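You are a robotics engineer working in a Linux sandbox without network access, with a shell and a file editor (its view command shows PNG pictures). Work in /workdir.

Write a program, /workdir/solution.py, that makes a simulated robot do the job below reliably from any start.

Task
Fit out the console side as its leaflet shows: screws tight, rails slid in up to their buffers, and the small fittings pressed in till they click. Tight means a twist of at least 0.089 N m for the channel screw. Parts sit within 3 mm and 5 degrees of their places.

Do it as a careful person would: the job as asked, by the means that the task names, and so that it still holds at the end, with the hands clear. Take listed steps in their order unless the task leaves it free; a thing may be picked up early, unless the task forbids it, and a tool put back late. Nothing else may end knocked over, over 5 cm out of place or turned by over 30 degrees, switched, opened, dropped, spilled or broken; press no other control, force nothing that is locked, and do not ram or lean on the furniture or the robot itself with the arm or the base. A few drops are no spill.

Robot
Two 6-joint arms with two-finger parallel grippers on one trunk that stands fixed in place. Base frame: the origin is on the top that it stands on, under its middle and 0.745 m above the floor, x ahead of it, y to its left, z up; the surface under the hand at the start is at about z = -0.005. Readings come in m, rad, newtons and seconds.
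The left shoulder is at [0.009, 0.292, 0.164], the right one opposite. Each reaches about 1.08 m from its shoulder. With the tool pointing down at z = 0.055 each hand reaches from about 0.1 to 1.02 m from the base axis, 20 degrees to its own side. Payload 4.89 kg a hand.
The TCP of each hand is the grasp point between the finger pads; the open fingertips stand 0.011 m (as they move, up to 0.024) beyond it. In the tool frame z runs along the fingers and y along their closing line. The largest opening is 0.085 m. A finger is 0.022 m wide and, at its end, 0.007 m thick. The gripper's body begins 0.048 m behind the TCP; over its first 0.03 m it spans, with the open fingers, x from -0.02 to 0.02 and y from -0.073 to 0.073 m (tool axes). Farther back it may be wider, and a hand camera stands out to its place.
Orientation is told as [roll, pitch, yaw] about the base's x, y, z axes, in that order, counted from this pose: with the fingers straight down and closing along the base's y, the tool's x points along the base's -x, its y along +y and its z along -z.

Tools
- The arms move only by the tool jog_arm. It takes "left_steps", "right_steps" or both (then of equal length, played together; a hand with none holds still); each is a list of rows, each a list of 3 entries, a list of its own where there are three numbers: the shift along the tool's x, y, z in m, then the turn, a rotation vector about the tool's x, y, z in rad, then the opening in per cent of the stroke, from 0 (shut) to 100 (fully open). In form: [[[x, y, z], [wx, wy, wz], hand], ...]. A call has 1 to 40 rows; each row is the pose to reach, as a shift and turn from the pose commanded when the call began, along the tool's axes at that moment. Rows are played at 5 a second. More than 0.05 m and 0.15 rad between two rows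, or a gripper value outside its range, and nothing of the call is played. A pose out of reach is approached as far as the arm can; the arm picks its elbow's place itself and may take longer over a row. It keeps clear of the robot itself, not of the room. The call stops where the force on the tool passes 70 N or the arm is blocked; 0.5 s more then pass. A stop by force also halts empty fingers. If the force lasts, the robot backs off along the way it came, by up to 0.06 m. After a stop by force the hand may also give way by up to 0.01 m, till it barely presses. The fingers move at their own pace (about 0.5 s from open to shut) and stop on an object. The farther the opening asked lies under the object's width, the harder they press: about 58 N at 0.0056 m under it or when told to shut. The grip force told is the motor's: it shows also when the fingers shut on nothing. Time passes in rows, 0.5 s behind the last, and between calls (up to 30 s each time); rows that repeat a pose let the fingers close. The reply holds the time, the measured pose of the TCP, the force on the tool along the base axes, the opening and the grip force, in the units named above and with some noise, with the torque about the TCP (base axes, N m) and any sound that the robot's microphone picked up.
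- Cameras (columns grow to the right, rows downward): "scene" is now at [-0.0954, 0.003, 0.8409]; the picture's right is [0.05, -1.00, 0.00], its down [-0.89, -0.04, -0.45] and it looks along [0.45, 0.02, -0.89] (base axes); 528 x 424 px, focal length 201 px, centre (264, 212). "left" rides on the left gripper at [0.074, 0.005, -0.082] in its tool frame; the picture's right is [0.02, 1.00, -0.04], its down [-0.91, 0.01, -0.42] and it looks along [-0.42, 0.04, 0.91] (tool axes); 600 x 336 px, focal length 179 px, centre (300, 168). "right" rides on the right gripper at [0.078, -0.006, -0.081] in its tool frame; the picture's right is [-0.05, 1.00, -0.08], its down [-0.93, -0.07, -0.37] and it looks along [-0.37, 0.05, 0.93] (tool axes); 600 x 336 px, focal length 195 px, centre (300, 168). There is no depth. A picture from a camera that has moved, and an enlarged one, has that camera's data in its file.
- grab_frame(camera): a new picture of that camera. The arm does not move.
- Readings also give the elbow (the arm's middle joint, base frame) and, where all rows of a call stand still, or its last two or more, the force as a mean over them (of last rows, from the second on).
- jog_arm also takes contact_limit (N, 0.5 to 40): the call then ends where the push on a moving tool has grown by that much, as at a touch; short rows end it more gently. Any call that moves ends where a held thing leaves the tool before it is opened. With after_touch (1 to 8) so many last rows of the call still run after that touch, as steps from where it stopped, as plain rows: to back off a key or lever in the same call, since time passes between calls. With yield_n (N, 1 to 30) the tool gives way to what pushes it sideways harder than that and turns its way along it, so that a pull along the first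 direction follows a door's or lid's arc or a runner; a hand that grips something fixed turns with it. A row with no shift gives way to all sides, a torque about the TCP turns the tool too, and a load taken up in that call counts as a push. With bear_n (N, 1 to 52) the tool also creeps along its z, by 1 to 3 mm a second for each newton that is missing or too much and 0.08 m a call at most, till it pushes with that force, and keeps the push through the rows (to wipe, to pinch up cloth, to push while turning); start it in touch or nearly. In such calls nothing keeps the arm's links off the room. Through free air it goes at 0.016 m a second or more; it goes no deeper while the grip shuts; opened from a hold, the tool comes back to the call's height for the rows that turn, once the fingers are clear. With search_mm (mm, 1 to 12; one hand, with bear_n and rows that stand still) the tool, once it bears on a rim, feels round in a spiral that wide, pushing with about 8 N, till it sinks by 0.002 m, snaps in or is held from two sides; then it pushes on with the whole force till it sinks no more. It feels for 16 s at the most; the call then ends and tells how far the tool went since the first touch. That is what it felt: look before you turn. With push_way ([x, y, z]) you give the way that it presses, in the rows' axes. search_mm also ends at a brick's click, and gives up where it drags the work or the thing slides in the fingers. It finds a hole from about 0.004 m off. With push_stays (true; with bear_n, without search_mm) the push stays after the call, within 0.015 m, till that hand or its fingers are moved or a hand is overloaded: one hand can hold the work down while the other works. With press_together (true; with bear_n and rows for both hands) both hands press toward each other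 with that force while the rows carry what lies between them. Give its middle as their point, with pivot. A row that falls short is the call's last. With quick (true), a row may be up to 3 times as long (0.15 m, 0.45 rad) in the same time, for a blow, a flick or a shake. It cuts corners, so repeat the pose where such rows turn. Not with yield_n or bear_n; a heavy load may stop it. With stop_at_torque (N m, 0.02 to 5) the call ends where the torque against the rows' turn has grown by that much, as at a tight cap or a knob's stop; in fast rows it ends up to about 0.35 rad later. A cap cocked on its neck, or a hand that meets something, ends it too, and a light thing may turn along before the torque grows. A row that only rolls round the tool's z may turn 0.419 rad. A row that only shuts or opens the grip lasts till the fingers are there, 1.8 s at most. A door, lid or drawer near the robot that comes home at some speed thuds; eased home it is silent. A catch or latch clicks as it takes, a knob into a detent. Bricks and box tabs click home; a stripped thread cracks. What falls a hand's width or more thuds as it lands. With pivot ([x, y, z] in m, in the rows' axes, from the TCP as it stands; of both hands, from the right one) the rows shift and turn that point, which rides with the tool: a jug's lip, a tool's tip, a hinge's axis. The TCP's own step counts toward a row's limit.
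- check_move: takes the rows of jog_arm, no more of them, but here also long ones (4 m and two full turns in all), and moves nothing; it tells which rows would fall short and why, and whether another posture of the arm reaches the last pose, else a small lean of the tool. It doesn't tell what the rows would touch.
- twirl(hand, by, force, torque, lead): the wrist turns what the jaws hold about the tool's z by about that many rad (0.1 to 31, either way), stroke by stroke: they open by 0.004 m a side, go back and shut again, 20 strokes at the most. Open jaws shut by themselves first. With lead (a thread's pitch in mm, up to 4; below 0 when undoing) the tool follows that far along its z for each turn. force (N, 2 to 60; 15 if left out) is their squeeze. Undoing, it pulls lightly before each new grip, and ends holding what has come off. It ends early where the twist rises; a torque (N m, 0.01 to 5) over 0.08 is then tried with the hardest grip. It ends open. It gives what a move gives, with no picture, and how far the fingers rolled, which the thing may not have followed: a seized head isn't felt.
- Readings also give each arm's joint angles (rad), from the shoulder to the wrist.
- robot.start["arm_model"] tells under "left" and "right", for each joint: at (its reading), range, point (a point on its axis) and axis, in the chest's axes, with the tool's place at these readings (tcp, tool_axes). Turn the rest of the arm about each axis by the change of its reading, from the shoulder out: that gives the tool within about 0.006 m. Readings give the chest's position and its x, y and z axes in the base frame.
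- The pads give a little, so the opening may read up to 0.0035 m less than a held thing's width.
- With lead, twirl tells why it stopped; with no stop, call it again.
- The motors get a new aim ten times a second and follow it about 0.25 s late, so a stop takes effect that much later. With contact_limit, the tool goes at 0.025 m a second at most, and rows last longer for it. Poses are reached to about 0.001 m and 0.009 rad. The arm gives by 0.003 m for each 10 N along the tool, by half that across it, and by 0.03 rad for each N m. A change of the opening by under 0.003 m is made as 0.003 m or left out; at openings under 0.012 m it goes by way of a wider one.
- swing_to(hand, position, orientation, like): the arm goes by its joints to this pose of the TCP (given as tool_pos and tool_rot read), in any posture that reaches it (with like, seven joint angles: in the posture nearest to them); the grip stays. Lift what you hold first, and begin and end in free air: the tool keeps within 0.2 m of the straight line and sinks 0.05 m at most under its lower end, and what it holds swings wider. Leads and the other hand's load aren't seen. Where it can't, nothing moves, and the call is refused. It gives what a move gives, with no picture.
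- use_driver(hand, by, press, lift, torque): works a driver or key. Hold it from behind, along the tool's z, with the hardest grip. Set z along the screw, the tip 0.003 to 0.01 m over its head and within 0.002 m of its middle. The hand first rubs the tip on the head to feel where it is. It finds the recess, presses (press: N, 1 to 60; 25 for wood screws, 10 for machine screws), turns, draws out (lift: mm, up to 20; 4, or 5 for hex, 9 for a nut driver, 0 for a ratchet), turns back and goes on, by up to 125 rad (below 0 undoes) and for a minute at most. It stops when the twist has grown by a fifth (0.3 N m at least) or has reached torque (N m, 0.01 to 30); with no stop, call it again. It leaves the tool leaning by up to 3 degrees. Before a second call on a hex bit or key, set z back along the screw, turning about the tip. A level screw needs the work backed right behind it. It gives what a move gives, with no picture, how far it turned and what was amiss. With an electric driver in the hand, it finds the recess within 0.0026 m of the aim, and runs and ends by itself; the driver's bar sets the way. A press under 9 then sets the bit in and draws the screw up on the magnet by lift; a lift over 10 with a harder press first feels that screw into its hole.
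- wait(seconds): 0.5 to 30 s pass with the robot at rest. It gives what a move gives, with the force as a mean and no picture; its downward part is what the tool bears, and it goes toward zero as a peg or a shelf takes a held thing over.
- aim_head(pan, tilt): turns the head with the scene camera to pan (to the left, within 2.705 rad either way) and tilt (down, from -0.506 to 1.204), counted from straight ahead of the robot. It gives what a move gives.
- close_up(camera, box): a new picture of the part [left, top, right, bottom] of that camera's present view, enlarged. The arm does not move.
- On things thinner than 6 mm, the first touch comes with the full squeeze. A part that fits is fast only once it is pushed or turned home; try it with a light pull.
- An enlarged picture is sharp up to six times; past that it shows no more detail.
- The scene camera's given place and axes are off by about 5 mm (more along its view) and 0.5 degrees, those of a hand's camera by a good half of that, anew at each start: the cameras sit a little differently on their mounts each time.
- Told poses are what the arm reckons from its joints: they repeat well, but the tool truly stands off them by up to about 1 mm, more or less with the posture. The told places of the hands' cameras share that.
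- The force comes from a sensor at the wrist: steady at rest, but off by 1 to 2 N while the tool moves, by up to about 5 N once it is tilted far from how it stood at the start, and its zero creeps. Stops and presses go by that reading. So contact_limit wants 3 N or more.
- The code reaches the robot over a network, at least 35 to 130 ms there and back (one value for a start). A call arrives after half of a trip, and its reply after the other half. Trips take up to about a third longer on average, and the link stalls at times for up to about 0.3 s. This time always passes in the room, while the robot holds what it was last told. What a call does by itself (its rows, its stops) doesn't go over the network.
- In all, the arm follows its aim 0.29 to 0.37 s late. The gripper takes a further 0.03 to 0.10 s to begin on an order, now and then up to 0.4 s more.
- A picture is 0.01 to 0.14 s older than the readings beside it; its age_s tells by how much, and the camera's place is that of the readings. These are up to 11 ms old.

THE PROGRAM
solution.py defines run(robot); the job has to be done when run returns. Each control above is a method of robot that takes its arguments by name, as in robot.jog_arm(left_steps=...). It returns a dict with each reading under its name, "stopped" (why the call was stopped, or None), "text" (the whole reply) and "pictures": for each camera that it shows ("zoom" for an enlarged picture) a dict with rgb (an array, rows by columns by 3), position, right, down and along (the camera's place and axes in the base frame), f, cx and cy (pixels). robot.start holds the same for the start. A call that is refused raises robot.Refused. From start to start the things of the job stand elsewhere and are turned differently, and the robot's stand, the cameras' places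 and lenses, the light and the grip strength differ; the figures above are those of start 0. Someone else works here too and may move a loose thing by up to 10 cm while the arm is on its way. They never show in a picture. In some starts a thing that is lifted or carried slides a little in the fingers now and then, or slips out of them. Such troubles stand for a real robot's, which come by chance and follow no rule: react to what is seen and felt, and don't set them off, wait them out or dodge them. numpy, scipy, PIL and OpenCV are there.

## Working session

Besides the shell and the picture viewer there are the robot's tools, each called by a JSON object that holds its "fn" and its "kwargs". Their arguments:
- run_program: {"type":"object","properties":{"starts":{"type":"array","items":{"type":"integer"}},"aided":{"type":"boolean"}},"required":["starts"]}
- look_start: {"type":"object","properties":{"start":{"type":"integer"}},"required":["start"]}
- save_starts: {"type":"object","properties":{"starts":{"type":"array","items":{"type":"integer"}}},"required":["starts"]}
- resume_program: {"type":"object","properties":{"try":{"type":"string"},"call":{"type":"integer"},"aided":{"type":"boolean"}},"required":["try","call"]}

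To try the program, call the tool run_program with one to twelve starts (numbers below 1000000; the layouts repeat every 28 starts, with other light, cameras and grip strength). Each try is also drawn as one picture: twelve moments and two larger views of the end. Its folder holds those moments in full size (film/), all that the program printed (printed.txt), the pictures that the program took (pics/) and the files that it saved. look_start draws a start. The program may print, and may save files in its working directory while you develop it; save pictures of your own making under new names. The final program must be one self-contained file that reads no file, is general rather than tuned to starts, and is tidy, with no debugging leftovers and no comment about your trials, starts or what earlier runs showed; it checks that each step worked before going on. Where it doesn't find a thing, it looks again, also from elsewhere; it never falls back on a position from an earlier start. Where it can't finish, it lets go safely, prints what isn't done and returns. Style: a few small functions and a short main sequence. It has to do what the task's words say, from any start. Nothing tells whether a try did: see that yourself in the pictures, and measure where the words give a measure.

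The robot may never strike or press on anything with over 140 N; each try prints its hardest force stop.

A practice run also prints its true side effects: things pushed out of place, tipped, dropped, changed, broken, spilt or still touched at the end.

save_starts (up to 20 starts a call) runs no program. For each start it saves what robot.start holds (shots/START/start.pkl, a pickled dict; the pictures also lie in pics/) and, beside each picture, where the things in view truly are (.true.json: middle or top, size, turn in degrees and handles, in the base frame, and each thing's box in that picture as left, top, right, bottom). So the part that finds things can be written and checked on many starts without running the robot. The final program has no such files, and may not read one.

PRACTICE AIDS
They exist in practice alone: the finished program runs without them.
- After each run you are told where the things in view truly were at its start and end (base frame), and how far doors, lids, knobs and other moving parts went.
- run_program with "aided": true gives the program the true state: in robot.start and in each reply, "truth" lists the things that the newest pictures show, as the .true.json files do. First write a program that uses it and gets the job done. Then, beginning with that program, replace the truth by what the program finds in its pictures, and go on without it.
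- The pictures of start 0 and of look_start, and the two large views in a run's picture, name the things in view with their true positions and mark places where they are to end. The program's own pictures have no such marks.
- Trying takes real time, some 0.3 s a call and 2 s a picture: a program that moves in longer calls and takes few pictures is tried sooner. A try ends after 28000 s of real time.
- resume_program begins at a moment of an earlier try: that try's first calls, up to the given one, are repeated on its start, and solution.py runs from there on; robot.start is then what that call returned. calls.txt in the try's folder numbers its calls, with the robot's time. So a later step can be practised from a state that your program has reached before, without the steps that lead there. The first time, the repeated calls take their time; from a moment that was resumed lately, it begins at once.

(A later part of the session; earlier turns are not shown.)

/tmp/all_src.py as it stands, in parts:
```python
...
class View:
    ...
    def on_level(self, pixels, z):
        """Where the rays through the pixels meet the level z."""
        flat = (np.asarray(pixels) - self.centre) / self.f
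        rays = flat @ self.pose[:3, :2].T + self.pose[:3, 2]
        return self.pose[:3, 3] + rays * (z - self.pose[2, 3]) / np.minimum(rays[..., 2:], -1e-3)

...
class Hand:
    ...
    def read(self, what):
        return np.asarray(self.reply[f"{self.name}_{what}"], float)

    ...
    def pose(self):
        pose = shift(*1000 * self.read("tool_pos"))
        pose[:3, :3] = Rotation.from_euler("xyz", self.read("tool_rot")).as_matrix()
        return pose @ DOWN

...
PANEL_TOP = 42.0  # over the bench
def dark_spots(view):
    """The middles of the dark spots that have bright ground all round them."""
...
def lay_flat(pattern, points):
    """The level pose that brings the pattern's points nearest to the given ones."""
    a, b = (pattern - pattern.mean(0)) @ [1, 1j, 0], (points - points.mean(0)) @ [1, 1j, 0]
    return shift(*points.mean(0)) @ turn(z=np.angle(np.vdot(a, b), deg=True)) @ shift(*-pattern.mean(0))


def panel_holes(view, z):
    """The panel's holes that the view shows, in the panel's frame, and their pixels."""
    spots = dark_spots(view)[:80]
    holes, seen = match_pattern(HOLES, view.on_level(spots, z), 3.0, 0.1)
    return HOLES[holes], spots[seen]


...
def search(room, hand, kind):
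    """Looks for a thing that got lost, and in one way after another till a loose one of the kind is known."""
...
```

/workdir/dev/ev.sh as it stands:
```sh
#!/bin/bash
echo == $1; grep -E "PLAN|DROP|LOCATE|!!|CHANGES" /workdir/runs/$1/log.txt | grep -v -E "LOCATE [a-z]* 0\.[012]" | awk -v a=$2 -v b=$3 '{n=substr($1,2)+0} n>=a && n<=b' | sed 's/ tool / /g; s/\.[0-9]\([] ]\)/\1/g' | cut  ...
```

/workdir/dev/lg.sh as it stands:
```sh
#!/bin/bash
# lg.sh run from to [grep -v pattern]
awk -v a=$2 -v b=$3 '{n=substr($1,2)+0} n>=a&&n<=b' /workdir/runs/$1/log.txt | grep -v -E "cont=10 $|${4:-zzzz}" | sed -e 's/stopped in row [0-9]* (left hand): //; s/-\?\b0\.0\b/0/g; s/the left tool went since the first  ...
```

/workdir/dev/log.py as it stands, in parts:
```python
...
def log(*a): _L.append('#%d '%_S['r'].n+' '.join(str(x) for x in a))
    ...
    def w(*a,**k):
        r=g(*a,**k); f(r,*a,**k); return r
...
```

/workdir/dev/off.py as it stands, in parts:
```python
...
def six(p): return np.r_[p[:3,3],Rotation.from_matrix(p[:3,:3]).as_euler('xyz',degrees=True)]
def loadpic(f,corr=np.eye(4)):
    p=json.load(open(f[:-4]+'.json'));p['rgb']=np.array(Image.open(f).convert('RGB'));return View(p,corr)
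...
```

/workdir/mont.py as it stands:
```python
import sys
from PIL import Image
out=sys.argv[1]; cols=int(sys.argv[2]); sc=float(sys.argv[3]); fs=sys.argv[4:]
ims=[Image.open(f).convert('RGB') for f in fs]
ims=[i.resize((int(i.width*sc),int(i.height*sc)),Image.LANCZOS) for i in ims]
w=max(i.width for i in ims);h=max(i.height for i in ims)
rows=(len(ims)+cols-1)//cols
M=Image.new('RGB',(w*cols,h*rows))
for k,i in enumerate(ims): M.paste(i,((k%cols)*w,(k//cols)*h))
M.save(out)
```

```bash
cd /workdir && python3 mont.py /tmp/m.png 3 1 runs/056_start62/pics/002_zoom.png runs/056_start62/pics/0{08,12,15,19,22,26,29,33}_right.png; cat dev/off.py | head -60
```

```text
import glob,json,pickle,sys,time,re
_src=''.join(open(f).read() for f in sorted(glob.glob('/workdir/src/*.py')))
open('/tmp/all_src.py','w').write(_src)
exec(compile(_src,'/tmp/all_src.py','exec'))
from PIL import Image
np.set_printoptions(precision=2,suppress=True,linewidth=200)
def six(p): return np.r_[p[:3,3],Rotation.from_matrix(p[:3,:3]).as_euler('xyz',degrees=True)]
def loadpic(f,corr=np.eye(4)):
    p=json.load(open(f[:-4]+'.json'));p['rgb']=np.array(Image.open(f).convert('RGB'));return View(p,corr)
def unpack(d):
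    v=View.__new__(View);v.__dict__.update(d);v.rgb=v.rgb.astype(np.float32);return v
def ortho(v,P,xr,yr,s,gamma=1,grid=10):
    xs=np.arange(xr[0],xr[1],1/s);ys=np.arange(yr[1],yr[0],-1/s)
    X,Y=np.meshgrid(xs,ys);px=v.project(apply(P,np.dstack([X,Y,0*X]))).astype(np.float32)
    im=cv2.remap(v.rgb,px,None,cv2.INTER_CUBIC);im=(255*(np.clip(im,0,255)/255)**gamma).astype(np.uint8)
    if grid:
        for x in range(int(np.ceil(xr[0]/grid))*grid,int(xr[1]),grid):
            c=int(round((x-xr[0])*s));im[::4,min(c,im.shape[1]-1)]=(0,255,0);cv2.putText(im,str(x),(c+1,10),0,.33,(255,255,0))
        for y in range(int(np.ceil(yr[0]/grid))*grid,int(yr[1]),grid):
            r=min(int(round((yr[1]-y)*s)),im.shape[0]-1);im[r,::4]=(0,255,0);cv2.putText(im,str(y),(1,r-1),0,.33,(255,255,0))
    return im
def tile(ims,cols,out='/tmp/m.png'):
    h=max(i.shape[0] for i in ims);w=max(i.shape[1] for i in ims);M=np.zeros((h*((len(ims)+cols-1)//cols),w*cols,3),np.uint8)
    for k,i in enumerate(ims): M[k//cols*h:k//cols*h+i.shape[0],k%cols*w:k%cols*w+i.shape[1]]=i if i.ndim==3 else i[...,None]
    Image.fromarray(M).save(out)
def load(run): return pickle.load(open(f'/workdir/runs/{run}/D.pkl','rb'))
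def small(im,s): return cv2.resize(np.asarray(im).astype(np.uint8),None,fx=s,fy=s,interpolation=cv2.INTER_AREA)
K={k.name:k for k in (CHANNEL,RAIL,SCREW,BUFFER,CATCH,CLIP,DOWEL,DRIVER)}
TN={CHANNEL:('runner channel',3.75),RAIL:('runner rail',13),SCREW:('channel screw',8),BUFFER:('runner buffer',10.5),CATCH:('release catch',5),CLIP:('panel clip',5),DOWEL:('fluted dowel',15),DRIVER:('electric cross screwdriver',153)}
def truth(kind,src): return [(shift(*1000*np.array(t['centre']))@turn(z=t['yaw']-90*(kind is CLIP))@shift(z=-TN[kind][1]),t['tilt']) for t in src if t['name']==TN[kind][0]]
def whiteof(D):
    PN=[d for d in D if d['tag']=='cal'][0]['PN']; v=unpack([d for d in D if d['tag']=='done'][0]['v']); wh=np.median(v.sample(v.rgb,v.project(apply(PN,[(x,0,0) for x in range(-30,60,10)]))),0); return wh/wh.mean()
def viewof(d,wh=1,hand='L',PN=None):
    v=unpack(d['v']); v.rgb=(v.rgb/wh).astype(np.float32)
    if 'screens' not in d['v']:
        v.screens=[] if 'scene' in d['tag'] else finger_solids(d[hand],d['w'] if hand=='L' else 70)
        if PN is not None: v.screens.append(planes_of(box((195,435),(-140,40),(-42,TRAY_TOP)))@inv(PN))
    return v
def draw(v,items,s=1,crop=None):
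    im=np.clip(v.rgb,0,255).astype(np.uint8); im=cv2.resize(im,None,fx=s,fy=s,interpolation=cv2.INTER_CUBIC if s>1 else cv2.INTER_AREA)
    for kind,P,*txt in items:
        t=Trace(kind,P,v,.3)
        px=(v.project(apply(P,t.points))+.5)*s
        for p,i in zip(px,t.inside): im[int(p[1]),int(p[0])]=(0,255,0) if i else (255,255,0)
        if txt and len(px): cv2.putText(im,txt[0],tuple(px.mean(0).astype(int)+(8,0)),0,.4,(0,255,255))
    if crop and len(px):
        c=np.clip(px.mean(0).astype(int),(crop[0]//2,crop[1]//2),(im.shape[1]-crop[0]//2,im.shape[0]-crop[1]//2)); im=im[c[1]-crop[1]//2:c[1]+crop[1]//2,c[0]-crop[0]//2:c[0]+crop[0]//2]
    return im
K.update({k.name:k for k in (BIT,STAND,LEAFLET)})
def V(d,i=0):
    x=dict(d['v'][i]); x['rgb']=cv2.imdecode(x['rgb'],1); return unpack(x)
def at(D,n,kind=None): return [d for d in D if d.get('n')==n and kind in(None,d['kind'])][-1]
def roomof(D,n=1e9):
    s=[d for d in D if d['tag']=='snap' and d['n']<=n][-1]; room=Room([d for d in D if d['tag']=='cal'][1]['PN'])
    room.things=[Thing(K[k],np.array(p),f,m) for k,p,f,m in s['things']]; return room
def dd(D,n,i=-1,s=.7):
    d=[d for d in D if d.get('n')==n and 'v' in d][i]; return draw(V(d),[(K[d['kind']],d['P'])] if 'P' in d else [],s=s)
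def track(D,name,a=0,b=1e9,near=None,r=15):
    PN=[d for d in D if d['tag']=='cal'][1]['PN']; last=None
    for d in D:
```

View /tmp/m.png

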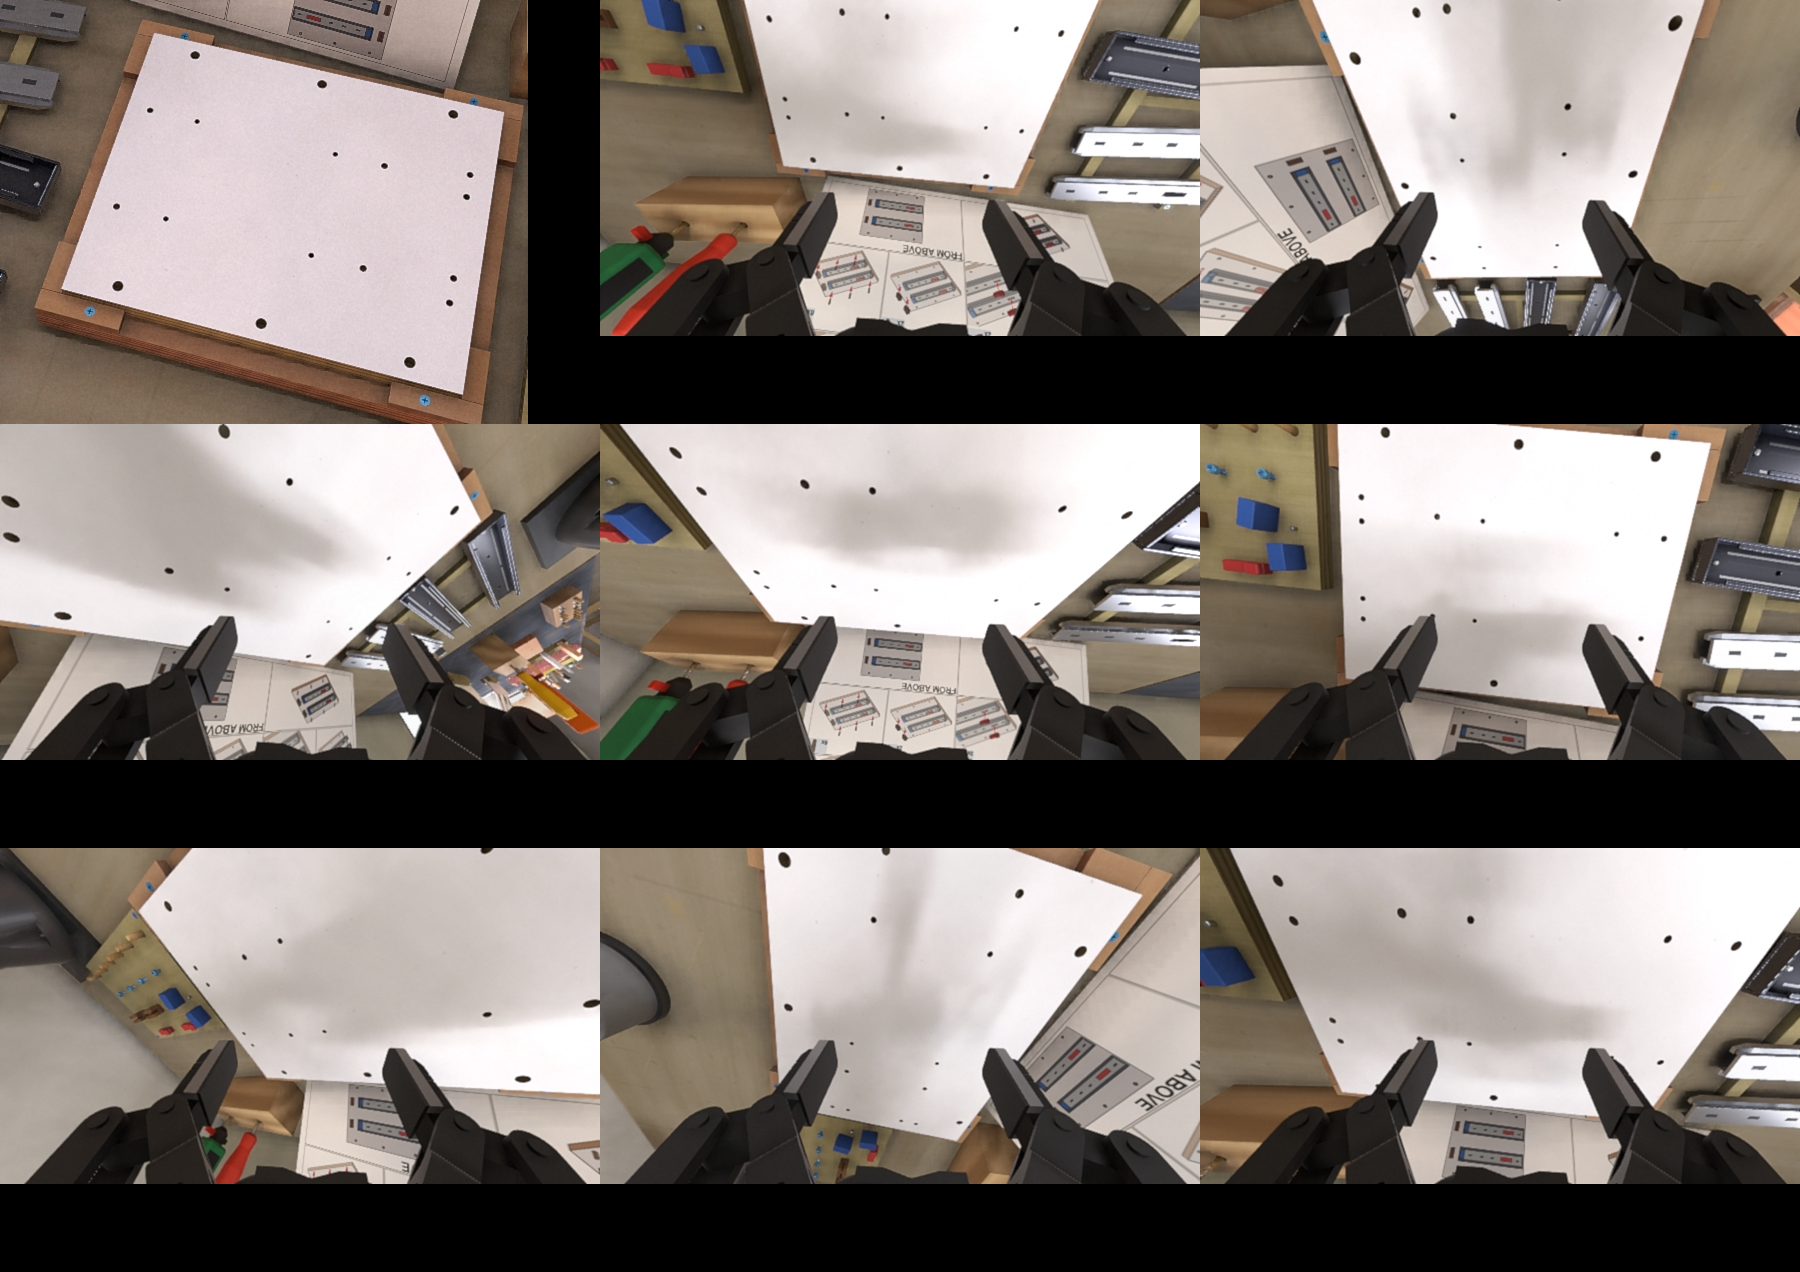

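```bash
cd /workdir && cat > /tmp/a.py <<'E'
exec(open('dev/off.py').read())
r='runs/056_start62/pics/'
view=loadpic(r+'002_zoom.png'); z=PANEL_TOP-5
holes,pixels=panel_holes(view,z)
stretch = np.sqrt(view.on_level(pixels, z).var(0).sum() / holes.var(0).sum())
panel = lay_flat(holes, view.on_level(pixels, view.pose[2, 3] + (z - view.pose[2, 3]) / stretch))
print(len(holes),six(panel))
for f in sorted(glob.glob(r+'0*_right.png'))[1:]:
    v=loadpic(f); s=dark_spots(v)
    o=[]
    for zz in (panel[2,3],34):
        h,p=panel_holes(v,zz); w=v.on_level(p,zz)
        o.append((len(h),six(lay_flat(h,w)).round(1)[[0,1,5]],round(np.sqrt(w.var(0).sum()/h.var(0).sum()),3)))
    print(len(s),*o)
E
python3 /tmp/a.py
```

```text
18 [324.41  32.19  24.27   0.     0.   -93.93]
24 (14, array([326.5,  28.3, -93.9]), np.float64(1.07)) (14, array([324.7,  28.8, -93.9]), np.float64(1.025))
22 (14, array([326. ,  37.8, -93.9]), np.float64(1.099)) (14, array([324.6,  31.5, -93.9]), np.float64(1.036))
10 (3, array([361.8, 194.5, 178.7]), np.float64(1.075)) (9, array([326.2,  31.8, -93.9]), np.float64(1.042))
19 (5, array([431.9,  14.1, -95. ]), np.float64(1.099)) (12, array([326.2,  28.5, -94.1]), np.float64(1.044))
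14 (12, array([324.2,  27.6, -93.9]), np.float64(1.087)) (12, array([324.9,  28.4, -93.9]), np.float64(1.031))
15 (3, array([330. ,   4.5,  49.1]), np.float64(0.956)) (13, array([327. ,  26.3, -94.1]), np.float64(1.038))
15 (14, array([326.7,  15.8, -94. ]), np.float64(1.097)) (14, array([325.2,  24.3, -94. ]), np.float64(1.034))
12 (3, array([327.7,   9.5, 122.9]), np.float64(0.966)) (10, array([326.2,  28.2, -94. ]), np.float64(1.045))
```

```bash
cd /workdir && W=210 dev/lg.sh 056_start73 772 846; echo; W=210 dev/lg.sh 056_start61 820 850
```

```text
#772 PLAN dowel at [375 -114 -38 0 15] tool [375 -114 4 0 15] c0 w8 goal [0 -107 -12 0 15] tool [0 -107 30 0 15]
#775 spot dowel 1.16 [0.5 -0.5 0 0 0 0] true[-0.2 0.2 -0.5]t0
#777 spot dowel 1.03 [0.1 0.2 0 0 0 0] true[-0.3 0 -0.5]t0
#785 check_load dowel 1.40 [0 -0.5 -0.5 0 0 0] true[-0.7 0.6 0.6]t1
#787 jog l [0.7 -106.3 -2.2] F [0 -1 -0] w7.7 cont=5 touch
#787 height 9.8
#788 jog l [-5.4 -107.5 -5.0] F [0 1 0] w7.7 bear=10 sear=3 went: [-0.0013, 0.0061, -0.003] | it sank and bears again, or is held from two sides
#789 jog l [-3.9 -107.9 -5.0] F [-2 9 6] w7.7 bear=4 
#790 jog l [-3.9 -107.8 -5.1] F [-2 6 13] w7.7 bear=10 
#791 jog l [-3.9 -107.9 -5.5] F [-2 5 23] w7.7 bear=20 
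#797 jog l [-0.1 -106.9 50.3] F [0 -0 0] w0.0 cont=6 touch
#798 jog l [-0.2 -106.8 49.8] F [-1 -1 10] w0.0 bear=10 
#799 jog l [0.4 -106.7 49.7] F [1 -1 20] w0.0 bear=20 
#800 jog l [1.6 -106.3 48.7] F [-0 -6 30] w0.0 bear=30 
#801 jog l [1.6 -106.7 48.6] F [1 -6 40] w0.0 bear=40 
#802 jog l [1.5 -107.0 48.5] F [0 -11 51] w0.0 bear=52 
#803 jog l [1.8 -107.2 48.4] F [-1 -11 50] w0.0 bear=50 
#804 jog l [2.0 -107.4 48.2] F [-1 -11 51] w0.0 bear=50 
#806 !! TROUBLE the dowel does not click in
#817 CHANGES 1.4[-2 -108 19] 0.8[2 105 12] 0.7[-105 103 5]
#826 LOCATE dowel 1.89 [-2 -108 24 174 48] true[-0.2 0.4 -0.3]t5
#829 PLAN dowel at [0 -106 -6 6 -132] tool [-2 -109 36 6 -132] c0 w8 goal [0 -107 -12 0 -0] tool [0 -107 30 0 -0]
#832 spot dowel 2.23 [-0.2 -0.3 0 0 0 0] true[0 -0.1 0.2]t5
#834 spot dowel 2.42 [0.1 0 0 0 0 0] true[-0.1 -0.1 0.2]t5
#842 check_load dowel 0.96 [0 -0.6 0.3 0 0 0] true[-0.4 0.5 0]t1
#843 jog l [0.6 -107.0 5.6] F [0 -1 -6] w8.0 cont=10 touch
#843 !! TROUBLE the dowel meets something on its way

#820 PLAN dowel at [416 -114 -38 0 120] tool [406 -97 2 38 120] c1046 w8 goal [110 -107 -12 0 120] tool [100 -90 28 38 120]
#823 spot dowel 1.03 [1.6 0.4 0 0 0 0] true[0.1 -0.1 -0.1]t0
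#825 spot dowel 1.00 [-0.1 0.1 0 0 0 0] true[0.2 -0.2 -0.1]t0
#836 check_load dowel 0.42 [0 0.4 0.5 0 0 0] true[-1.4 0.2 -0.6]t7
#838 jog l [110.0 -106.5 -0.1] F [-0 -2 1] w8.0 cont=5 touch
#838 height 11.9
#839 jog l [108.3 -109.2 -3.0] F [-2 -6 7] w7.6 bear=10 sear=3 went: [-0.0016, 0.0014, -0.0031]
#839 height 9.0
#840 jog l [107.8 -109.1 -3.0] F [-2 -4 10] w7.6 bear=10 
#841 jog l [108.9 -108.7 -3.2] F [1 -2 21] w7.6 bear=20 
#847 jog l [110.2 -107.4 39.6] F [0 -2 1] w0.0 cont=6 
#848 !! TROUBLE the dowel does not click in
```

```bash
cd /workdir && dev/ev.sh 056_start68 660 20000 | head -70
```

```text
== 056_start68
#665 PLAN clip at [329 -24 -26 0 1] [329 -24 4 0 1] c0 w16 goal [131 45 0 0 90] [131 45 30 0 90]
#677 !! STOP stopped in row 8 (left hand): the held thing left the tool; the commanded pose is now the measured one
#677 !! TROUBLE the left arm was stopped in row 8 (left hand): the held thing left the tool; the commanded pose is n
#690 CHANGES 2.5[284 -7 -21] 0.9[130 -43 5]
#699 LOCATE clip 0.61 [291 -10 -18 0 -162] true[-0 -0 0 -179]t0
#708 PLAN clip at [291 -10 -18 0 18] [291 -10 11 0 18] c2 w16 goal [131 45 0 0 90] [131 45 30 0 90]
#741 PLAN dowel at [214 -114 -38 0 0] [214 -114 4 0 0] c0 w8 goal [-110 107 -12 0 -0] [-110 107 30 0 -0]
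#746 !! not taken dowel w18 True
#752 PLAN dowel at [210 -132 -38 0 -30] [210 -132 4 0 -30] c2 w8 goal [-110 107 -12 0 -30] [-110 107 30 0 -30]
#757 !! not taken dowel w18 True
#763 PLAN dowel at [254 -114 -38 0 -30] [254 -114 4 0 -30] c5 w8 goal [-110 107 -12 0 -30] [-110 107 30 0 -30]
#775 !! STOP stopped in row 10 (left hand): the held thing left the tool; the commanded pose is now the measured one
#775 !! TROUBLE the left arm was stopped in row 10 (left hand): the held thing left the tool; the commanded pose is 
#788 CHANGES 2.4[186 -65 -37] 0.8[256 -110 -21] 0.5[554 118 -16]
#797 LOCATE dowel 0.69 [186 -80 -38 90 83] true[-0 0 0]t90
#819 PLAN dowel at [190 -50 -38 90 -97] [183 -65 -19 0 -0] c380 w31 goal [-44 -84 4 90 -135] [-52 -99 23 30 -46]
#843 LOCATE dowel 1.78 [-79 -95 4 90 49] true[0 0 0]t90
#865 PLAN dowel at [-59 -72 4 90 -131] [-74 -89 24 0 49] c172 w8 goal [66 -84 4 90 -135] [50 -100 24 0 45]
#889 LOCATE dowel 1.84 [68 -87 4 90 -135] true[-0 -0 -0]t90
#911 PLAN dowel at [68 -87 4 90 -135] [52 -102 24 0 45] c172 w8 goal [-44 -84 4 90 -135] [-60 -100 24 0 45]
#935 LOCATE dowel 1.71 [-64 -106 4 91 44] true[0 0 0]t90
#957 PLAN dowel at [-43 -85 4 89 -136] [-58 -101 24 0 44] c172 w8 goal [66 -84 4 90 -135] [50 -100 24 1 45]
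#981 LOCATE dowel 1.76 [66 -83 4 93 -134] true[-0 0 -0]t90
#983 PLAN dowel at [45 -105 4 87 46] [66 -83 25 45 46] c219 w8 goal [254 -115 -34 0 120] [245 -98 -3 42 120]
#1105 LOCATE dowel 0.68 [255 -114 -38 1 167] true[-0 -0 0]t180
#1111 PLAN dowel at [255 -114 -38 1 -28] [255 -114 4 1 -28] c2 w8 goal [-110 107 -12 0 -30] [-110 107 30 0 -30]
#1151 PLAN dowel at [295 -114 -38 0 -45] [295 -114 4 0 -45] c6 w8 goal [0 107 -12 0 -45] [0 107 30 0 -45]
#1200 PLAN dowel at [236 -137 -38 0 -45] [233 -135 5 10 135] c13 w8 goal [110 107 -12 0 -45] [107 110 31 10 135]
#1209 !! not taken dowel w18 False
#1227 PLAN dowel at [334 -114 -38 0 -15] [330 -113 5 10 165] c11 w8 goal [110 107 -12 0 -15] [106 108 31 10 165]
#1231 !! TROUBLE the left arm does not get to its aim
#1249 PLAN dowel at [334 -114 -38 0 -15] [330 -113 5 10 165] c11 w8 goal [110 107 -12 0 -15] [106 108 31 10 165]
#1287 PLAN dowel at [374 -114 -38 0 -45] [371 -111 5 10 135] c13 w8 goal [-110 -107 -12 0 -45] [-113 -104 31 10 135]
#1322 PLAN dowel at [414 -115 -38 0 -30] [407 -110 5 20 150] c22 w8 goal [0 -107 -12 0 -30] [-7 -103 31 20 150]
#1362 PLAN dowel at [214 -114 -38 0 -0] [214 -114 4 0 -0] c0 w8 goal [110 -107 -12 0 -0] [110 -107 30 0 -0]
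#1367 !! not taken dowel w18 True
#1373 PLAN dowel at [211 -132 -38 0 -30] [211 -132 4 0 -30] c2 w8 goal [110 -107 -12 0 -30] [110 -107 30 0 -30]
#1378 !! not taken dowel w18 True
#1390 PLAN dowel at [228 -133 -38 0 -30] [225 -131 5 10 150] c12 w8 goal [110 -107 -12 0 -30] [106 -105 31 10 150]
#1395 !! not taken dowel w18 False
#1404 PLAN dowel at [214 -114 -38 0 -0] [214 -114 4 0 -0] c0 w8 goal [110 -107 -12 0 -0] [110 -107 30 0 -0]
#1409 !! not taken dowel w18 True
#1415 PLAN dowel at [210 -131 -38 0 -30] [210 -131 4 0 -30] c2 w8 goal [110 -107 -12 0 -30] [110 -107 30 0 -30]
#1420 !! not taken dowel w18 True
#1431 PLAN dowel at [229 -133 -38 0 -75] [228 -129 5 10 105] c16 w8 goal [110 -107 -12 0 -75] [109 -103 31 10 105]
#1440 !! not taken dowel w18 False
#1450 PLAN dowel at [214 -114 -38 0 -0] [214 -114 4 0 -0] c0 w8 goal [110 -107 -12 0 -0] [110 -107 30 0 -0]
#1455 !! not taken dowel w18 True
#1461 PLAN dowel at [210 -132 -38 0 -30] [210 -132 4 0 -30] c2 w8 goal [110 -107 -12 0 -30] [110 -107 30 0 -30]
#1466 !! not taken dowel w18 True
#1472 PLAN dowel at [220 -130 -38 0 -30] [220 -130 4 0 -30] c2 w8 goal [110 -107 -12 0 -30] [110 -107 30 0 -30]
#1477 !! not taken dowel w18 False
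#1486 PLAN dowel at [214 -114 -38 0 -0] [214 -114 4 0 -0] c0 w8 goal [110 -107 -12 0 -0] [110 -107 30 0 -0]
#1491 !! not taken dowel w18 True
#1497 PLAN dowel at [210 -132 -38 0 -30] [210 -132 4 0 -30] c2 w8 goal [110 -107 -12 0 -30] [110 -107 30 0 -30]
#1502 !! not taken dowel w18 True
#1506 PLAN dowel at [209 -127 -38 0 -15] [209 -127 4 0 -15] c1 w8 goal [110 -107 -12 0 -15] [110 -107 30 0 -15]
#1515 !! not taken dowel w18 False
#1516 !! TROUBLE the dowel cannot be gripped
#1527 PLAN dowel at [215 -114 -38 0 -0] [215 -114 4 0 -0] c0 w8 goal [110 -107 -12 0 -0] [110 -107 30 0 -0]
#1532 !! not taken dowel w18 True
#1540 PLAN dowel at [210 -132 -38 0 -105] [210 -132 4 0 -105] c8 w8 goal [110 -107 -12 0 -105] [110 -107 30 0 -105]
#1543 !! not taken dowel w18 True
#1553 PLAN dowel at [203 -139 -38 0 -105] [203 -139 4 0 -105] c8 w8 goal [110 -107 -12 0 -105] [110 -107 30 0 -105]
#1562 !! not taken dowel w18 False
#1572 PLAN dowel at [214 -114 -38 0 -0] [214 -114 4 0 -0] c0 w8 goal [110 -107 -12 0 -0] [110 -107 30 0 -0]
#1577 !! not taken dowel w18 True
#1585 PLAN dowel at [210 -132 -38 0 -105] [210 -132 4 0 -105] c8 w8 goal [110 -107 -12 0 -105] [110 -107 30 0 -105]
#1590 !! not taken dowel w18 True
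```

```bash
cd /workdir && cat > /tmp/b.py <<'E'
import re,glob,collections
rows=[]
for f in sorted(glob.glob('runs/05[2356]_*/log.txt')):
    L=open(f).read().split('\n')
    for i,l in enumerate(L):
        if 'check_load dowel' in l:
            seq=[]
            for m in L[i+1:i+25]:
                if 'PART' in m or 'PLAN' in m or 'check_load' in m or 'rail' in m: break
                g=re.search(r'jog l \[(.*?)\] F \[(.*?)\] w(\S+) (.*)',m)
                if g: seq.append((list(map(float,g[1].split())),list(map(float,g[2].split())),g[4],float(g[3])))
            t=[s for s in seq if 'cont=5' in s[2]]
            if not t: continue
            s=[s for s in seq if 'sear=' in s[2]]
            went=re.search(r'first touch: \[(.*?)\]',s[0][2]) if s else None
            went=[1000*float(x) for x in went[1].split(',')] if went else None
            snap=[k for k,s in enumerate(seq) if 'snap' in s[2]]
            rows.append((f[5:16],l.split()[0],t[0][0][2]+12,t[0][1][2],went and round((went[0]**2+went[1]**2)**.5,1),went and round(went[2],1),'none' if not snap else ('tips' if seq[snap[0]][3]<2 else 'held')+seq[snap[0]][2][5:7],l.split('true')[-1]))
print(len(rows))
import numpy as np
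for lo,hi in ((-5,7),(7,8),(8,9),(9,10),(10,10.7),(10.7,11.4),(11.4,20)):
    R=[r for r in rows if lo<=r[2]<hi]; print(lo,hi,len(R),collections.Counter(r[6] for r in R).most_common(),'wander',sorted(r[4] for r in R if r[4] is not None)[-12:])
for r in rows:
    if r[6] in('none','tips50') or (r[4] or 0)>3.5: print(r)
E
python3 /tmp/b.py; W=170 dev/lg.sh 056_start68 735 762
```

```text
137
-5 7 1 [('tips20', 1)] wander []
7 8 6 [('tips30', 2), ('tips52', 1), ('tips40', 1), ('tips20', 1), ('held20', 1)] wander [1.2, 1.6, 1.6, 2.0, 2.5, 3.0]
8 9 20 [('tips30', 13), ('tips40', 4), ('tips52', 1), ('tips20', 1), ('held20', 1)] wander [1.8, 1.9, 1.9, 2.0, 2.1, 2.1, 2.1, 2.2, 2.3, 2.5, 2.5, 4.9]
9 10 31 [('tips30', 16), ('tips40', 10), ('tips20', 3), ('held20', 1), ('none', 1)] wander [1.7, 1.7, 1.7, 1.8, 1.8, 1.9, 1.9, 2.1, 2.2, 2.5, 2.7, 6.2]
10 10.7 39 [('tips30', 22), ('tips40', 14), ('tips20', 2), ('tips52', 1)] wander [2.3, 2.3, 2.4, 2.4, 2.5, 2.5, 2.5, 2.6, 2.7, 2.8, 3.1, 3.4]
10.7 11.4 14 [('tips40', 9), ('tips30', 4), ('tips52', 1)] wander [1.4, 1.6, 1.7, 1.9, 2.0, 2.0, 2.0, 2.3, 2.3, 2.4, 2.7, 2.8]
11.4 20 25 [('tips30', 11), ('tips40', 6), ('tips52', 3), ('tips20', 2), ('none', 1), ('tips50', 1), ('held20', 1)] wander [2.1, 2.2, 2.3, 2.3, 2.4, 2.4, 2.5, 2.5, 2.6, 2.6, 2.9, 3.3]
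('053_start16', '#613', 8.6, 0.0, 4.9, -1.9, 'tips40', '[-1.1 0.2 0.7]t1')
('056_start61', '#836', 11.9, 1.0, 2.1, -3.1, 'none', '[-1.4 0.2 -0.6]t7')
('056_start63', '#798', 12.0, -1.0, 2.5, -5.2, 'tips50', '[-111.3 214.5 -28.9]t0')
('056_start73', '#785', 9.8, -0.0, 6.2, -3.0, 'none', '[-0.7 0.6 0.6]t1')
('056_start73', '#842', 21.3, 0.0, 0.4, -10.6, 'none', '[-0.4 0.5 0.0]t1')
#738 FOLLOW [244.9 -90.4 -76.9] true [-0.2 1.1]
#738 PART dowel
#741 PLAN dowel at [214 -114 -38 0 0] tool [214 -114 4 0 0] c0 w8 goal [-110 107 -12 0 -0] tool [-110 107 30 0 -0]
#744 spot dowel 0.71 [-1.0 -0.4 0 0 0 0] true[0.9 0.1 0]t0
#746 spot dowel 0.93 [-3.3 -17.3 0 0 0 0] true[4.2 17.3 0]t0
#746 !! not taken dowel w18.1 True
#752 PLAN dowel at [210 -132 -38 0 -30] tool [210 -132 4 0 -30] c2 w8 goal [-110 107 -12 0 -30] tool [-110 107 30 0 -30]
#755 spot dowel 0.51 [-2.1 1.7 0 0 0 0] true[-2.9 15.4 0]t0
#757 spot dowel 1.12 [27.5 6.2 0 0 0 0] true[-30.4 9.2 0]t0
#757 !! not taken dowel w18.1 True
```

```bash
cd /workdir && cat src/d_sight.py; cat src/c_parts.py
```

```text
# ---------------------------------------------------------------- finding things in pictures

WOOD = (40, 33, 27)
COLOURS = np.float32([1, 1, 1, 0])  # sums the colours among the layers


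def finger_solids(tool, opening):
    half, tip = opening / 2 + 0.3, tip_reach(opening)
    solids = both_sides(box(22, (half, half + 6), (tip - 37, tip)),
                        box(15, (half + 6, half + 13), (tip - 40, tip - 7)),
                        np.vstack([box(38, (half + 1, half + 20), (tip - 45, tip - 38)),
                                   box(40, (6, 70), (-90, tip - 75))]))
    return [planes_of(solid) @ inv(tool) for solid in solids + [box(60, 80, (-130, -72))]]


def likeness(kind, rgb):
    """How well each pixel has the kind's tint, from 0 to 1."""
    if not kind.tint:
        return np.ones_like(rgb[..., 0])
    tint = 100 * (rgb + 1) / (rgb + 1).sum(-1, keepdims=True)
    slack = max(kind.slack, 0.55 * norm(np.subtract(kind.tint, WOOD)))
    miss = ((tint - np.float32(kind.tint)) ** 2).sum(-1) / np.float32(slack ** 2)
    return 1 / (1 + miss ** 3 + (rgb.mean(-1) / kind.shade) ** 6)


def first_hits(solids, eye, rays):
    """For each ray: how far it gets, and the solid and the face's normal that it meets there."""
    depth, index, normal = np.full(len(rays), 1e6), np.full(len(rays), -1), np.zeros((len(rays), 3))
    for k, planes in enumerate(solids):
        slope = rays @ planes[:, :3].T + 1e-12
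        ways = -(planes[:, :3] @ eye + planes[:, 3]) / slope
        ways_in = np.where(slope < 0, ways, -np.inf)
        way_in = ways_in.max(1)
        hit = (way_in > 0) & (way_in < np.minimum(depth, np.where(slope > 0, ways, np.inf).min(1)))
        depth[hit], index[hit], normal[hit] = way_in[hit], k, planes[ways_in.argmax(1)[hit], :3]
    return depth, index, normal


@functools.lru_cache(maxsize=40)
def layers(view, kind, blur):
    """A view's colours, made vivid, and their likeness to the kind's."""
    vivid = 2 * view.rgb - view.rgb.mean(2, keepdims=True)
    return cv2.GaussianBlur(np.dstack([vivid, likeness(kind, cv2.GaussianBlur(view.rgb, (0, 0), 0.8))]), (0, 0), blur)


class Trace:
    """The edges that a thing should show in a view, to be laid against the picture at a scale in mm."""

    def __init__(self, kind, pose, view, scale):
        eye, (points, tangents) = apply(inv(pose), view.pose[:3, 3]), kind.edges.transpose(1, 0, 2)
        distance = norm(points - eye, axis=1)
        across = np.cross(points - eye, tangents)
        across /= norm(across, axis=1, keepdims=True)
        solids = kind.planes + [planes @ pose for planes in view.screens]
        depth, index, normal = map(np.array, zip(*(
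            first_hits(solids, eye, (points + way * across - eye) / distance[:, None]) for way in (0.12, -0.12))))
        on_thing = (index >= 0) & (index < len(kind.planes))
        edge = (((normal[0] * normal[1]).sum(1) < 0.8) | (abs(depth[0] - depth[1]) > 2)
                | (np.isin(index, kind.marks).sum(0) == 1))
        seen = (edge & on_thing.any(0) & (abs(depth.min(0) - distance) < 2)
                & view.shows(view.project(apply(pose, points)), 3))
        self.view, self.points, self.across = view, points[seen], across[seen]
        self.bare = np.mean((index.min(0) < len(kind.planes)) | (depth.min(0) > distance - 2))
        self.inside = (1.0 * on_thing[0] - on_thing[1])[seen]  # 1 or -1 on the outline, by the side the thing is on
        step = 2 ** max(0, round(5 * np.log2(scale * view.f / distance.mean())) / 5)
        self.scale = step * distance.mean() / view.f
        offsets = view.project(apply(pose, self.points + self.across)) - view.project(apply(pose, self.points))
        self.offsets = step * offsets / norm(offsets, axis=1, keepdims=True)
        self.image = layers(view, kind, 0.6 * step)

    def evidence(self, poses):
        """For each pose and edge point: how plain the edge is there, and how well the tint ends there."""
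        pixels = self.view.project(self.points @ poses[:, :3, :3].transpose(0, 2, 1) + poses[:, None, :3, 3])
        a, b = (self.view.sample(self.image, pixels + way * self.offsets) for way in (1, -1))
        contrast = abs(a - b) @ COLOURS / ((a + b) @ COLOURS + 90)
        return contrast / (contrast + 0.08), (a - b)[..., 3] * self.inside


def fit(kind, views, guess, frame, spread):
    """Lays a thing's edges on the views. It may be off the guess by `spread` (mm, degrees) in the frame's axes.

    Gives its pose, and how clearly it shows there: about 1 where it is in plain view.
    """
    free = np.diag(spread)[np.flatnonzero(spread)]

    def poses(errors):
        six = errors @ free
        moves = np.tile(np.eye(4), (len(six), 1, 1))
        moves[:, :3, 3], moves[:, :3, :3] = six[:, :3], Rotation.from_rotvec(six[:, 3:], degrees=True).as_matrix()
        return frame @ moves @ inv(frame) @ guess

    def best_of(errors):
        scores = np.hstack([sum(trace.evidence(poses(errors))) for trace in traces]).mean(1)
        return errors[np.argmax(scores - 0.004 * (errors ** 2).sum(1) - (abs(errors) > 2.5).sum(1))]

    error, units = np.zeros(len(free)), np.eye(len(free))
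    reach = max(0.8, min(max(spread[:3]), 0.3 * np.median(np.ptp(kind.bounds, axis=0)), 30))
    for scale in np.geomspace(reach, 0.35, 5):
        pose = poses(error[None])[0]
        traces = [trace for trace in (Trace(kind, pose, view, scale) for view in views) if len(trace.points) > 8]
        if not traces:
            return guess, 0.0
        if scale == reach:
            error = best_of(np.random.default_rng(0).normal(0, 0.7, (400, len(free))))
        slopes = np.vstack([np.transpose([((apply(inv(pose) @ moved, trace.points) - trace.points) * trace.across).sum(1)
                                          for moved in poses(error + 0.01 * units)]) / trace.scale
                            for trace in traces]) / 0.01
        for way in 2 * list(np.linalg.svd(slopes, full_matrices=False)[2]):
            step = min(0.1, 0.25 / (abs(slopes @ way).max() + 1e-6))
            error = best_of(error + np.arange(-20, 21)[:, None] * step * way)
    pose = poses(error[None])[0]
    return pose, clearness(traces, pose) / kind.plain


def clearest(results):
    return max(results, key=lambda result: result[1], default=(None, 0.0))


def refit(kind, views, guess, frame, near, far, pitches=(0,)):
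    """A fit within the spread `near`, unless one within the spread `far` round one of the pitches is much clearer."""
    close = clearest(fit(kind, views, guess, frame, np.multiply(near, share)) for share in (0.35, 1))
    wide = clearest(fit(kind, views, frame @ turn(y=pitch) @ inv(frame) @ guess, frame, far) for pitch in pitches)
    if wide[1] < close[1] + 0.1:
        return close
    return clearest([wide, fit(kind, views, wide[0], frame, np.multiply(far, 0.4))])


def clearness(traces, pose):
    """How much better the edges lie on the pictures at this pose than a little beside it."""
    gains = []
    for trace in traces:
        beside = [shift(*6 * trace.scale * trace.view.pose[:3, :2] @ (np.cos(a), np.sin(a)))
                  for a in np.arange(8) * np.pi / 4]
        edges, tints = trace.evidence(np.array([np.eye(4)] + beside) @ pose)
        inner = trace.view.project(apply(pose, 0.7 * trace.points + 0.3 * trace.points.mean(0)))
        tinted = min(1.0, 1.5 * trace.view.sample(trace.image, inner)[:, 3].mean())
        gains.append(tinted * min(1.0, 3 * trace.bare) * ((edges + tints)[0] - np.median((edges + tints)[1:], axis=0)))
    return float(np.concatenate(gains).mean())


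def standing_out(rgb):
    """How much each pixel differs from those round it, from 0 to 1."""
    ground = cv2.medianBlur(np.clip(rgb, 0, 255).astype(np.uint8), 41).astype(np.float32)
    contrast = abs(rgb - ground).sum(2) / ((rgb + ground).sum(2) + 30)
    return contrast / (contrast + 0.08)


def colours_at(view, places):
    return view.sample(cv2.GaussianBlur(view.rgb, (0, 0), 0.8), view.project(places))


def in_sight(view, places):
    eye = view.pose[:3, 3]
    free = first_hits(view.screens, eye, (places - eye).reshape(-1, 3))[0] > 0.85
    return view.shows(view.project(places)) & free.reshape(places.shape[:-1])


def relief(views, places, level):
    """How plainly something at the places rises over the ground: two views then show the ground behind it differently."""
    signs = []
    for view in views:
        behind = view.on_level(view.project(places), level)
        a, b = (colours_at(other, behind) for other in views)
        signs.append(standing_out(a - b + np.median(b)) * np.all([in_sight(other, behind) for other in views], axis=0))
    return np.min(signs, axis=0)


def likely_places(kind, views, panel, ground, size, count):
    """Frames on the ground where the pictures look most like a thing of this kind and size, with scores."""
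    cell, level = min(size[:2]) / 8, panel[2, 3] + ground[1][2]
    rim = apply(inv(panel), views[0].on_level(views[0].size * [(0, 0), (0, 1), (1, 0), (1, 1)], level))
    low, high = np.clip([rim.min(0), rim.max(0)], *np.clip(ground, -620, 620))[:, :2]
    x, y = np.meshgrid(*(np.arange(a - 8 * cell, b + 8 * cell, cell) for a, b in zip(low, high)))
    places = apply(panel, np.dstack([x, y, 0 * x + ground[1][2] + size[2] / 2]))
    signs = likeness(kind, colours_at(views[0], places)) * in_sight(views[0], places)
    if kind.turns == ROUND:
        signs = (0.5 + 0.5 * signs) * relief(views, places, level)
    elif not kind.long:
        signs *= standing_out(colours_at(views[0], places))
    yaws, scores = np.arange(0, 180, 4 if kind.long else 15), []
    half = int(norm(size[:2]) / 2 / cell) + 4
    grid = cell * (np.arange(-half, half + 1) + 1j * np.arange(-half, half + 1)[:, None])
    for yaw in yaws:
        local = grid * np.exp(-1j * np.radians(yaw))
        beyond = np.maximum(abs(local.real) - size[0] / 2, abs(local.imag) - size[1] / 2) / cell
        inner, ring = beyond <= 0, (beyond > 0) & (beyond < 3.5)
        scores.append(cv2.filter2D(signs, -1, inner / inner.sum() - ring / ring.sum(), borderType=cv2.BORDER_CONSTANT))
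    best, yaw = np.max(scores, axis=0), yaws[np.argmax(scores, axis=0)]
    peaks = map(tuple, np.argwhere(((best > 0.08) & (best == cv2.dilate(best, np.ones((11, 11)))))[8:-8, 8:-8]) + 8)
    return [(panel @ shift(x[peak], y[peak], ground[1][2]) @ turn(z=yaw[peak]), best[peak])
            for peak in sorted(peaks, key=lambda peak: -best[peak])[:count]]


def find(kind, views, panel, ground, rest, count):
    """Poses, with their clearness, at which the thing may lie in the posture `rest` on a box in the panel's frame."""
    corners = apply(rest, kind.corners)
    low, high = np.maximum(corners.min(0), (-1e3, -1e3, 0)), corners.max(0)
    size, upright = high - low, rest[2, 2] > 0.9
    turns = [a for a in range(0, 360, 90 if max(size[:2]) < 2 * min(size[:2]) else 180)
             if not (a and upright and (a in kind.turns or a - 90 in kind.turns[1:]))]
    found = []
    for place, score in likely_places(kind, views, panel @ shift(z=low[2]), ground, size, count):
        ray = place[:3, 3] - views[0].pose[:3, 3]
        slack = 3 + size[:2] / 15 + 0.4 * size[2] * norm(ray[:2]) / -ray[2]
        spread = (2, 2, 0, 0, 0, 0) if upright and kind.turns == ROUND else (*slack, 0, 0, 0, 4 if kind.long else 20)
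        centred = shift(*-(low + high)[:2] / 2, -low[2]) @ rest
        pose, clear = clearest(fit(kind, views, place @ turn(z=a) @ centred, place @ turn(z=a), spread) for a in turns)
        found.append((pose, np.sqrt(max(0, 2.5 * clear * score)) if kind.turns == ROUND else clear))
    return found


def favour_row(found, count):
    """Raises the clearness of those finds that make up the best evenly spaced row of so many."""
    points, clear = np.array([pose[:2, 3] for pose, _ in found]), np.array([clear for _, clear in found])
    best, members = 0.0, np.zeros(len(found), bool)
    for a, b in itertools.combinations(points, 2):
        near = norm(np.linspace(a, b, count)[:, None] - points, axis=2) < 3.5
        if norm(a - b) > 20 * count and (near * clear).max(1).sum() > best:
            best, members = (near * clear).max(1).sum(), near.any(0) * near.any(1).all()
    return [(pose, clear * (1 + 0.6 * member)) for (pose, clear), member in zip(found, members)]


# ---------------------------------------------------------------- the things and their places

def box(x, y, z):
    """The corners of a box. Each side is a span, or a length centred on zero."""
    return np.array(list(itertools.product(*(s if np.ndim(s) else (-s / 2, s / 2) for s in (x, y, z)))), float)


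def rod(diameter, z, x=0.0):
    rim = diameter / 2 * np.exp(2j * np.pi * np.arange(16) / 16)
    return np.array([(x + p.real, p.imag, level) for p in rim for level in z])


def planes_of(solid):
    return np.unique(ConvexHull(solid).equations.round(6), axis=0)


def edge_points(solid):
    """Points along the edges of a convex solid, each with the direction of its edge."""
    planes = planes_of(solid)
    on_plane = abs(solid @ planes[:, :3].T + planes[:, 3]) < 1e-3
    points = []
    for a, b in itertools.combinations(range(len(solid)), 2):
        if (on_plane[a] & on_plane[b]).sum() >= 2:
            edge = solid[b] - solid[a]
            count = max(1, round(min(norm(edge) / 1.2, 2 * np.sqrt(norm(edge)))))
            points += [(solid[a] + edge * (k + 0.5) / count, edge / norm(edge)) for k in range(count)]
    return points


@dataclasses.dataclass(eq=False)
class Kind:
    """A kind of thing, made of convex solids. Its frame has z up and x along it; the fingers close along y."""
    name: str
    solids: list
    tint: tuple  # its shares of red, green and blue under white light, in per cent; None where it mirrors
    plain: float  # the clearness of its edges in plain view
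    turns: tuple = (0,)  # the turns about z that leave it as it is
    width: float = 0.0  # between the fingers
    tips: float = 0.0  # the level of the fingertips
    spots: tuple = (0,)  # where along x it may be held, the best first
    entry: float = 0.0  # how far it goes into its seat
    sunk: float = 0.0  # how far its origin lies under the top of the tray
    slack: float = 6.0  # how far its tint may be off, at the least
    shade: float = 999.0  # the brightness that it stays under
    leans: tuple = (0, 10, -10, 20, -20, 30, -30, 38, -38, 45, -45)  # of the tool that holds it

    def __post_init__(self):
        corners = np.vstack(self.solids)
        self.bounds = corners.min(0), corners.max(0)
        self.corners = corners[ConvexHull(corners).vertices]
        self.middle = np.mean(self.bounds, axis=0)
        self.size = norm(np.ptp(corners, axis=0))
        self.end_for_end = shift(*self.middle) @ turn(y=180) @ shift(*-self.middle)
        self.long = np.ptp(corners[:, 0]) > 100
        self.boxes = [(solid.min(0), solid.max(0)) for solid in self.solids if np.ptp(solid[:, 2]) > 0.3]
        self.planes = [planes_of(solid) for solid in self.solids]
        self.marks = [k for k, solid in enumerate(self.solids) if np.ptp(solid[:, 2]) < 0.3]
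        edges = np.array([point for solid in self.solids for point in edge_points(solid)])
        self.outline = np.vstack([edges[::6, 0], np.linspace(0, self.middle, 10)])  # to keep clear when carried
        crosswise = abs(edges[:, 1, np.ptp(corners, axis=0).argmax()]) < 0.9
        self.edges = np.repeat(edges, 1 + 2 * crosswise * (np.ptp(corners, axis=0).max() > 100), axis=0)


def both_sides(*solids):
    return [solid * (1, side, 1) for solid in solids for side in (1, -1)]


ROUND = tuple(range(0, 360, 15))
CHANNEL = Kind("channel", [box(250, 45, (0, 2.5)), box((122.5, 125), 45, (0, 13.5)), rod(4.6, (2.5, 10), 113),
                           rod(5, (2.4, 2.6), -70), rod(5, (2.4, 2.6), 45),
                           *both_sides(box(250, (20, 22.5), (0, 13.5)), box((-125, 103), (16, 22.5), (11, 13.5)),
                                       box((-110, -9), (10.5, 13), (2.4, 2.6)), box((0, 101), (10.5, 13), (2.4, 2.6)))],
               (30, 32, 38), 0.3, width=45, tips=3, spots=(10, 30, 50, 70, 85, 100, -20), entry=6)
RAIL = Kind("rail", [box(228, 27, (7.5, 12.3)), box((-114, -111.5), 20, (12.3, 26)), box((-65, -35), 7.5, (12.2, 12.4)),
                     *(box((x - 5.5, x + 5.5), 4.2, (12.2, 12.4)) for x in (-94, 6, 46, 91)),
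                     np.vstack([box((-114, 102), 38, (0, 7.5)), box((113, 114), 30, (2, 5.5))[4:]])],
            (32, 33, 35), 0.45, width=38, tips=1, spots=(-15, -35, -55, 5))
SCREW = Kind("screw", [rod(8.8, (12.2, 15.7)), rod(4.6, (0.3, 6)), rod(4.6, (6, 12.2)), rod(5.6, (15.6, 15.8))],
             (20, 33, 47), 0.33, ROUND, width=9, tips=10, entry=2.5, sunk=6)
BUFFER = Kind("buffer", [box(15.3, 25.7, (0.4, 20.6))], (17, 30, 53), 0.9, (0, 180), width=26, tips=12.5, entry=8)
CATCH = Kind("catch", [box(42.8, 11.7, (0.6, 8.6)), box((-21.4, -9.4), 11.7, (8.6, 13.2)), box(29, 6.8, (-3.8, 0.6))],
             (63, 21, 16), 0.9, width=12, tips=2, spots=(0, -6, 6), entry=4)
CLIP = Kind("clip", [box(33.6, 15.8, (0.2, 8.5)), *both_sides(box(33.6, (2.1, 7.9), (8.5, 17.8))),
                     rod(4.6, (-7.5, 0.2), -10), rod(4.6, (-7.5, 0.2), 10)],
            (47, 31, 22), 0.45, (0, 180), width=16, tips=6, entry=8, slack=7.5, shade=95)
DOWEL = Kind("dowel", [np.vstack([rod(7.9, (12, z)), rod(6.2, (end,))]) for z, end in ((1, 0), (29, 30))],
             (43, 34, 23), 0.38, ROUND, width=8, tips=18, entry=12, sunk=12, slack=8.5)
DRIVER = Kind("driver", [np.vstack([box(x, y, (112, 219.5)) for x, y in ((40.4, 22), (38, 31), (31, 38), (22, 40.4))]),
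                         box(11, 2.6, (221.4, 221.6)), box(2.6, 11, (221.4, 221.6))],
              (23, 49, 28), 0.5, (0, 90, 180, 270), width=42, tips=173, entry=64, leans=(0,))
BIT = Kind("bit", [rod(6.3, (22, 70)), rod(5.6, (7, 22)), np.vstack([rod(5.6, (7,)), rod(2, (0,))])], None, 0.17, ROUND)
STAND = Kind("tool stand", [box((-137.5, 52.5), 70, (-6, 64)), rod(28, (80, 190), -85), rod(11, (63.9, 64.1))], (45, 34, 21), 0.3)
LEAFLET = Kind("leaflet", [box(420, (0, 2), (0, 297))], (36, 34, 30), 0.4)

TRAY_TOP, RACK_TOP = 16 - PANEL_TOP, 9 - PANEL_TOP
CHANNEL_FLOOR = 2.5
SEATS = {
    CHANNEL: [shift(-21, y) for y in LANES],
    SCREW: [shift(x, y) for y in LANES for x in SCREW_X],
    BUFFER: [shift(92, y, CHANNEL_FLOOR) for y in LANES],
    RAIL: [shift(-30, y, CHANNEL_FLOOR) for y in LANES],
    CATCH: [shift(-80, y, CHANNEL_FLOOR + 12) for y in LANES],
    CLIP: [shift(CLIP_X, y) @ turn(z=90) for y in LANES],
    DOWEL: [shift(x, y, -DOWEL.entry) for x, y in DOWEL_HOLES],
}
```

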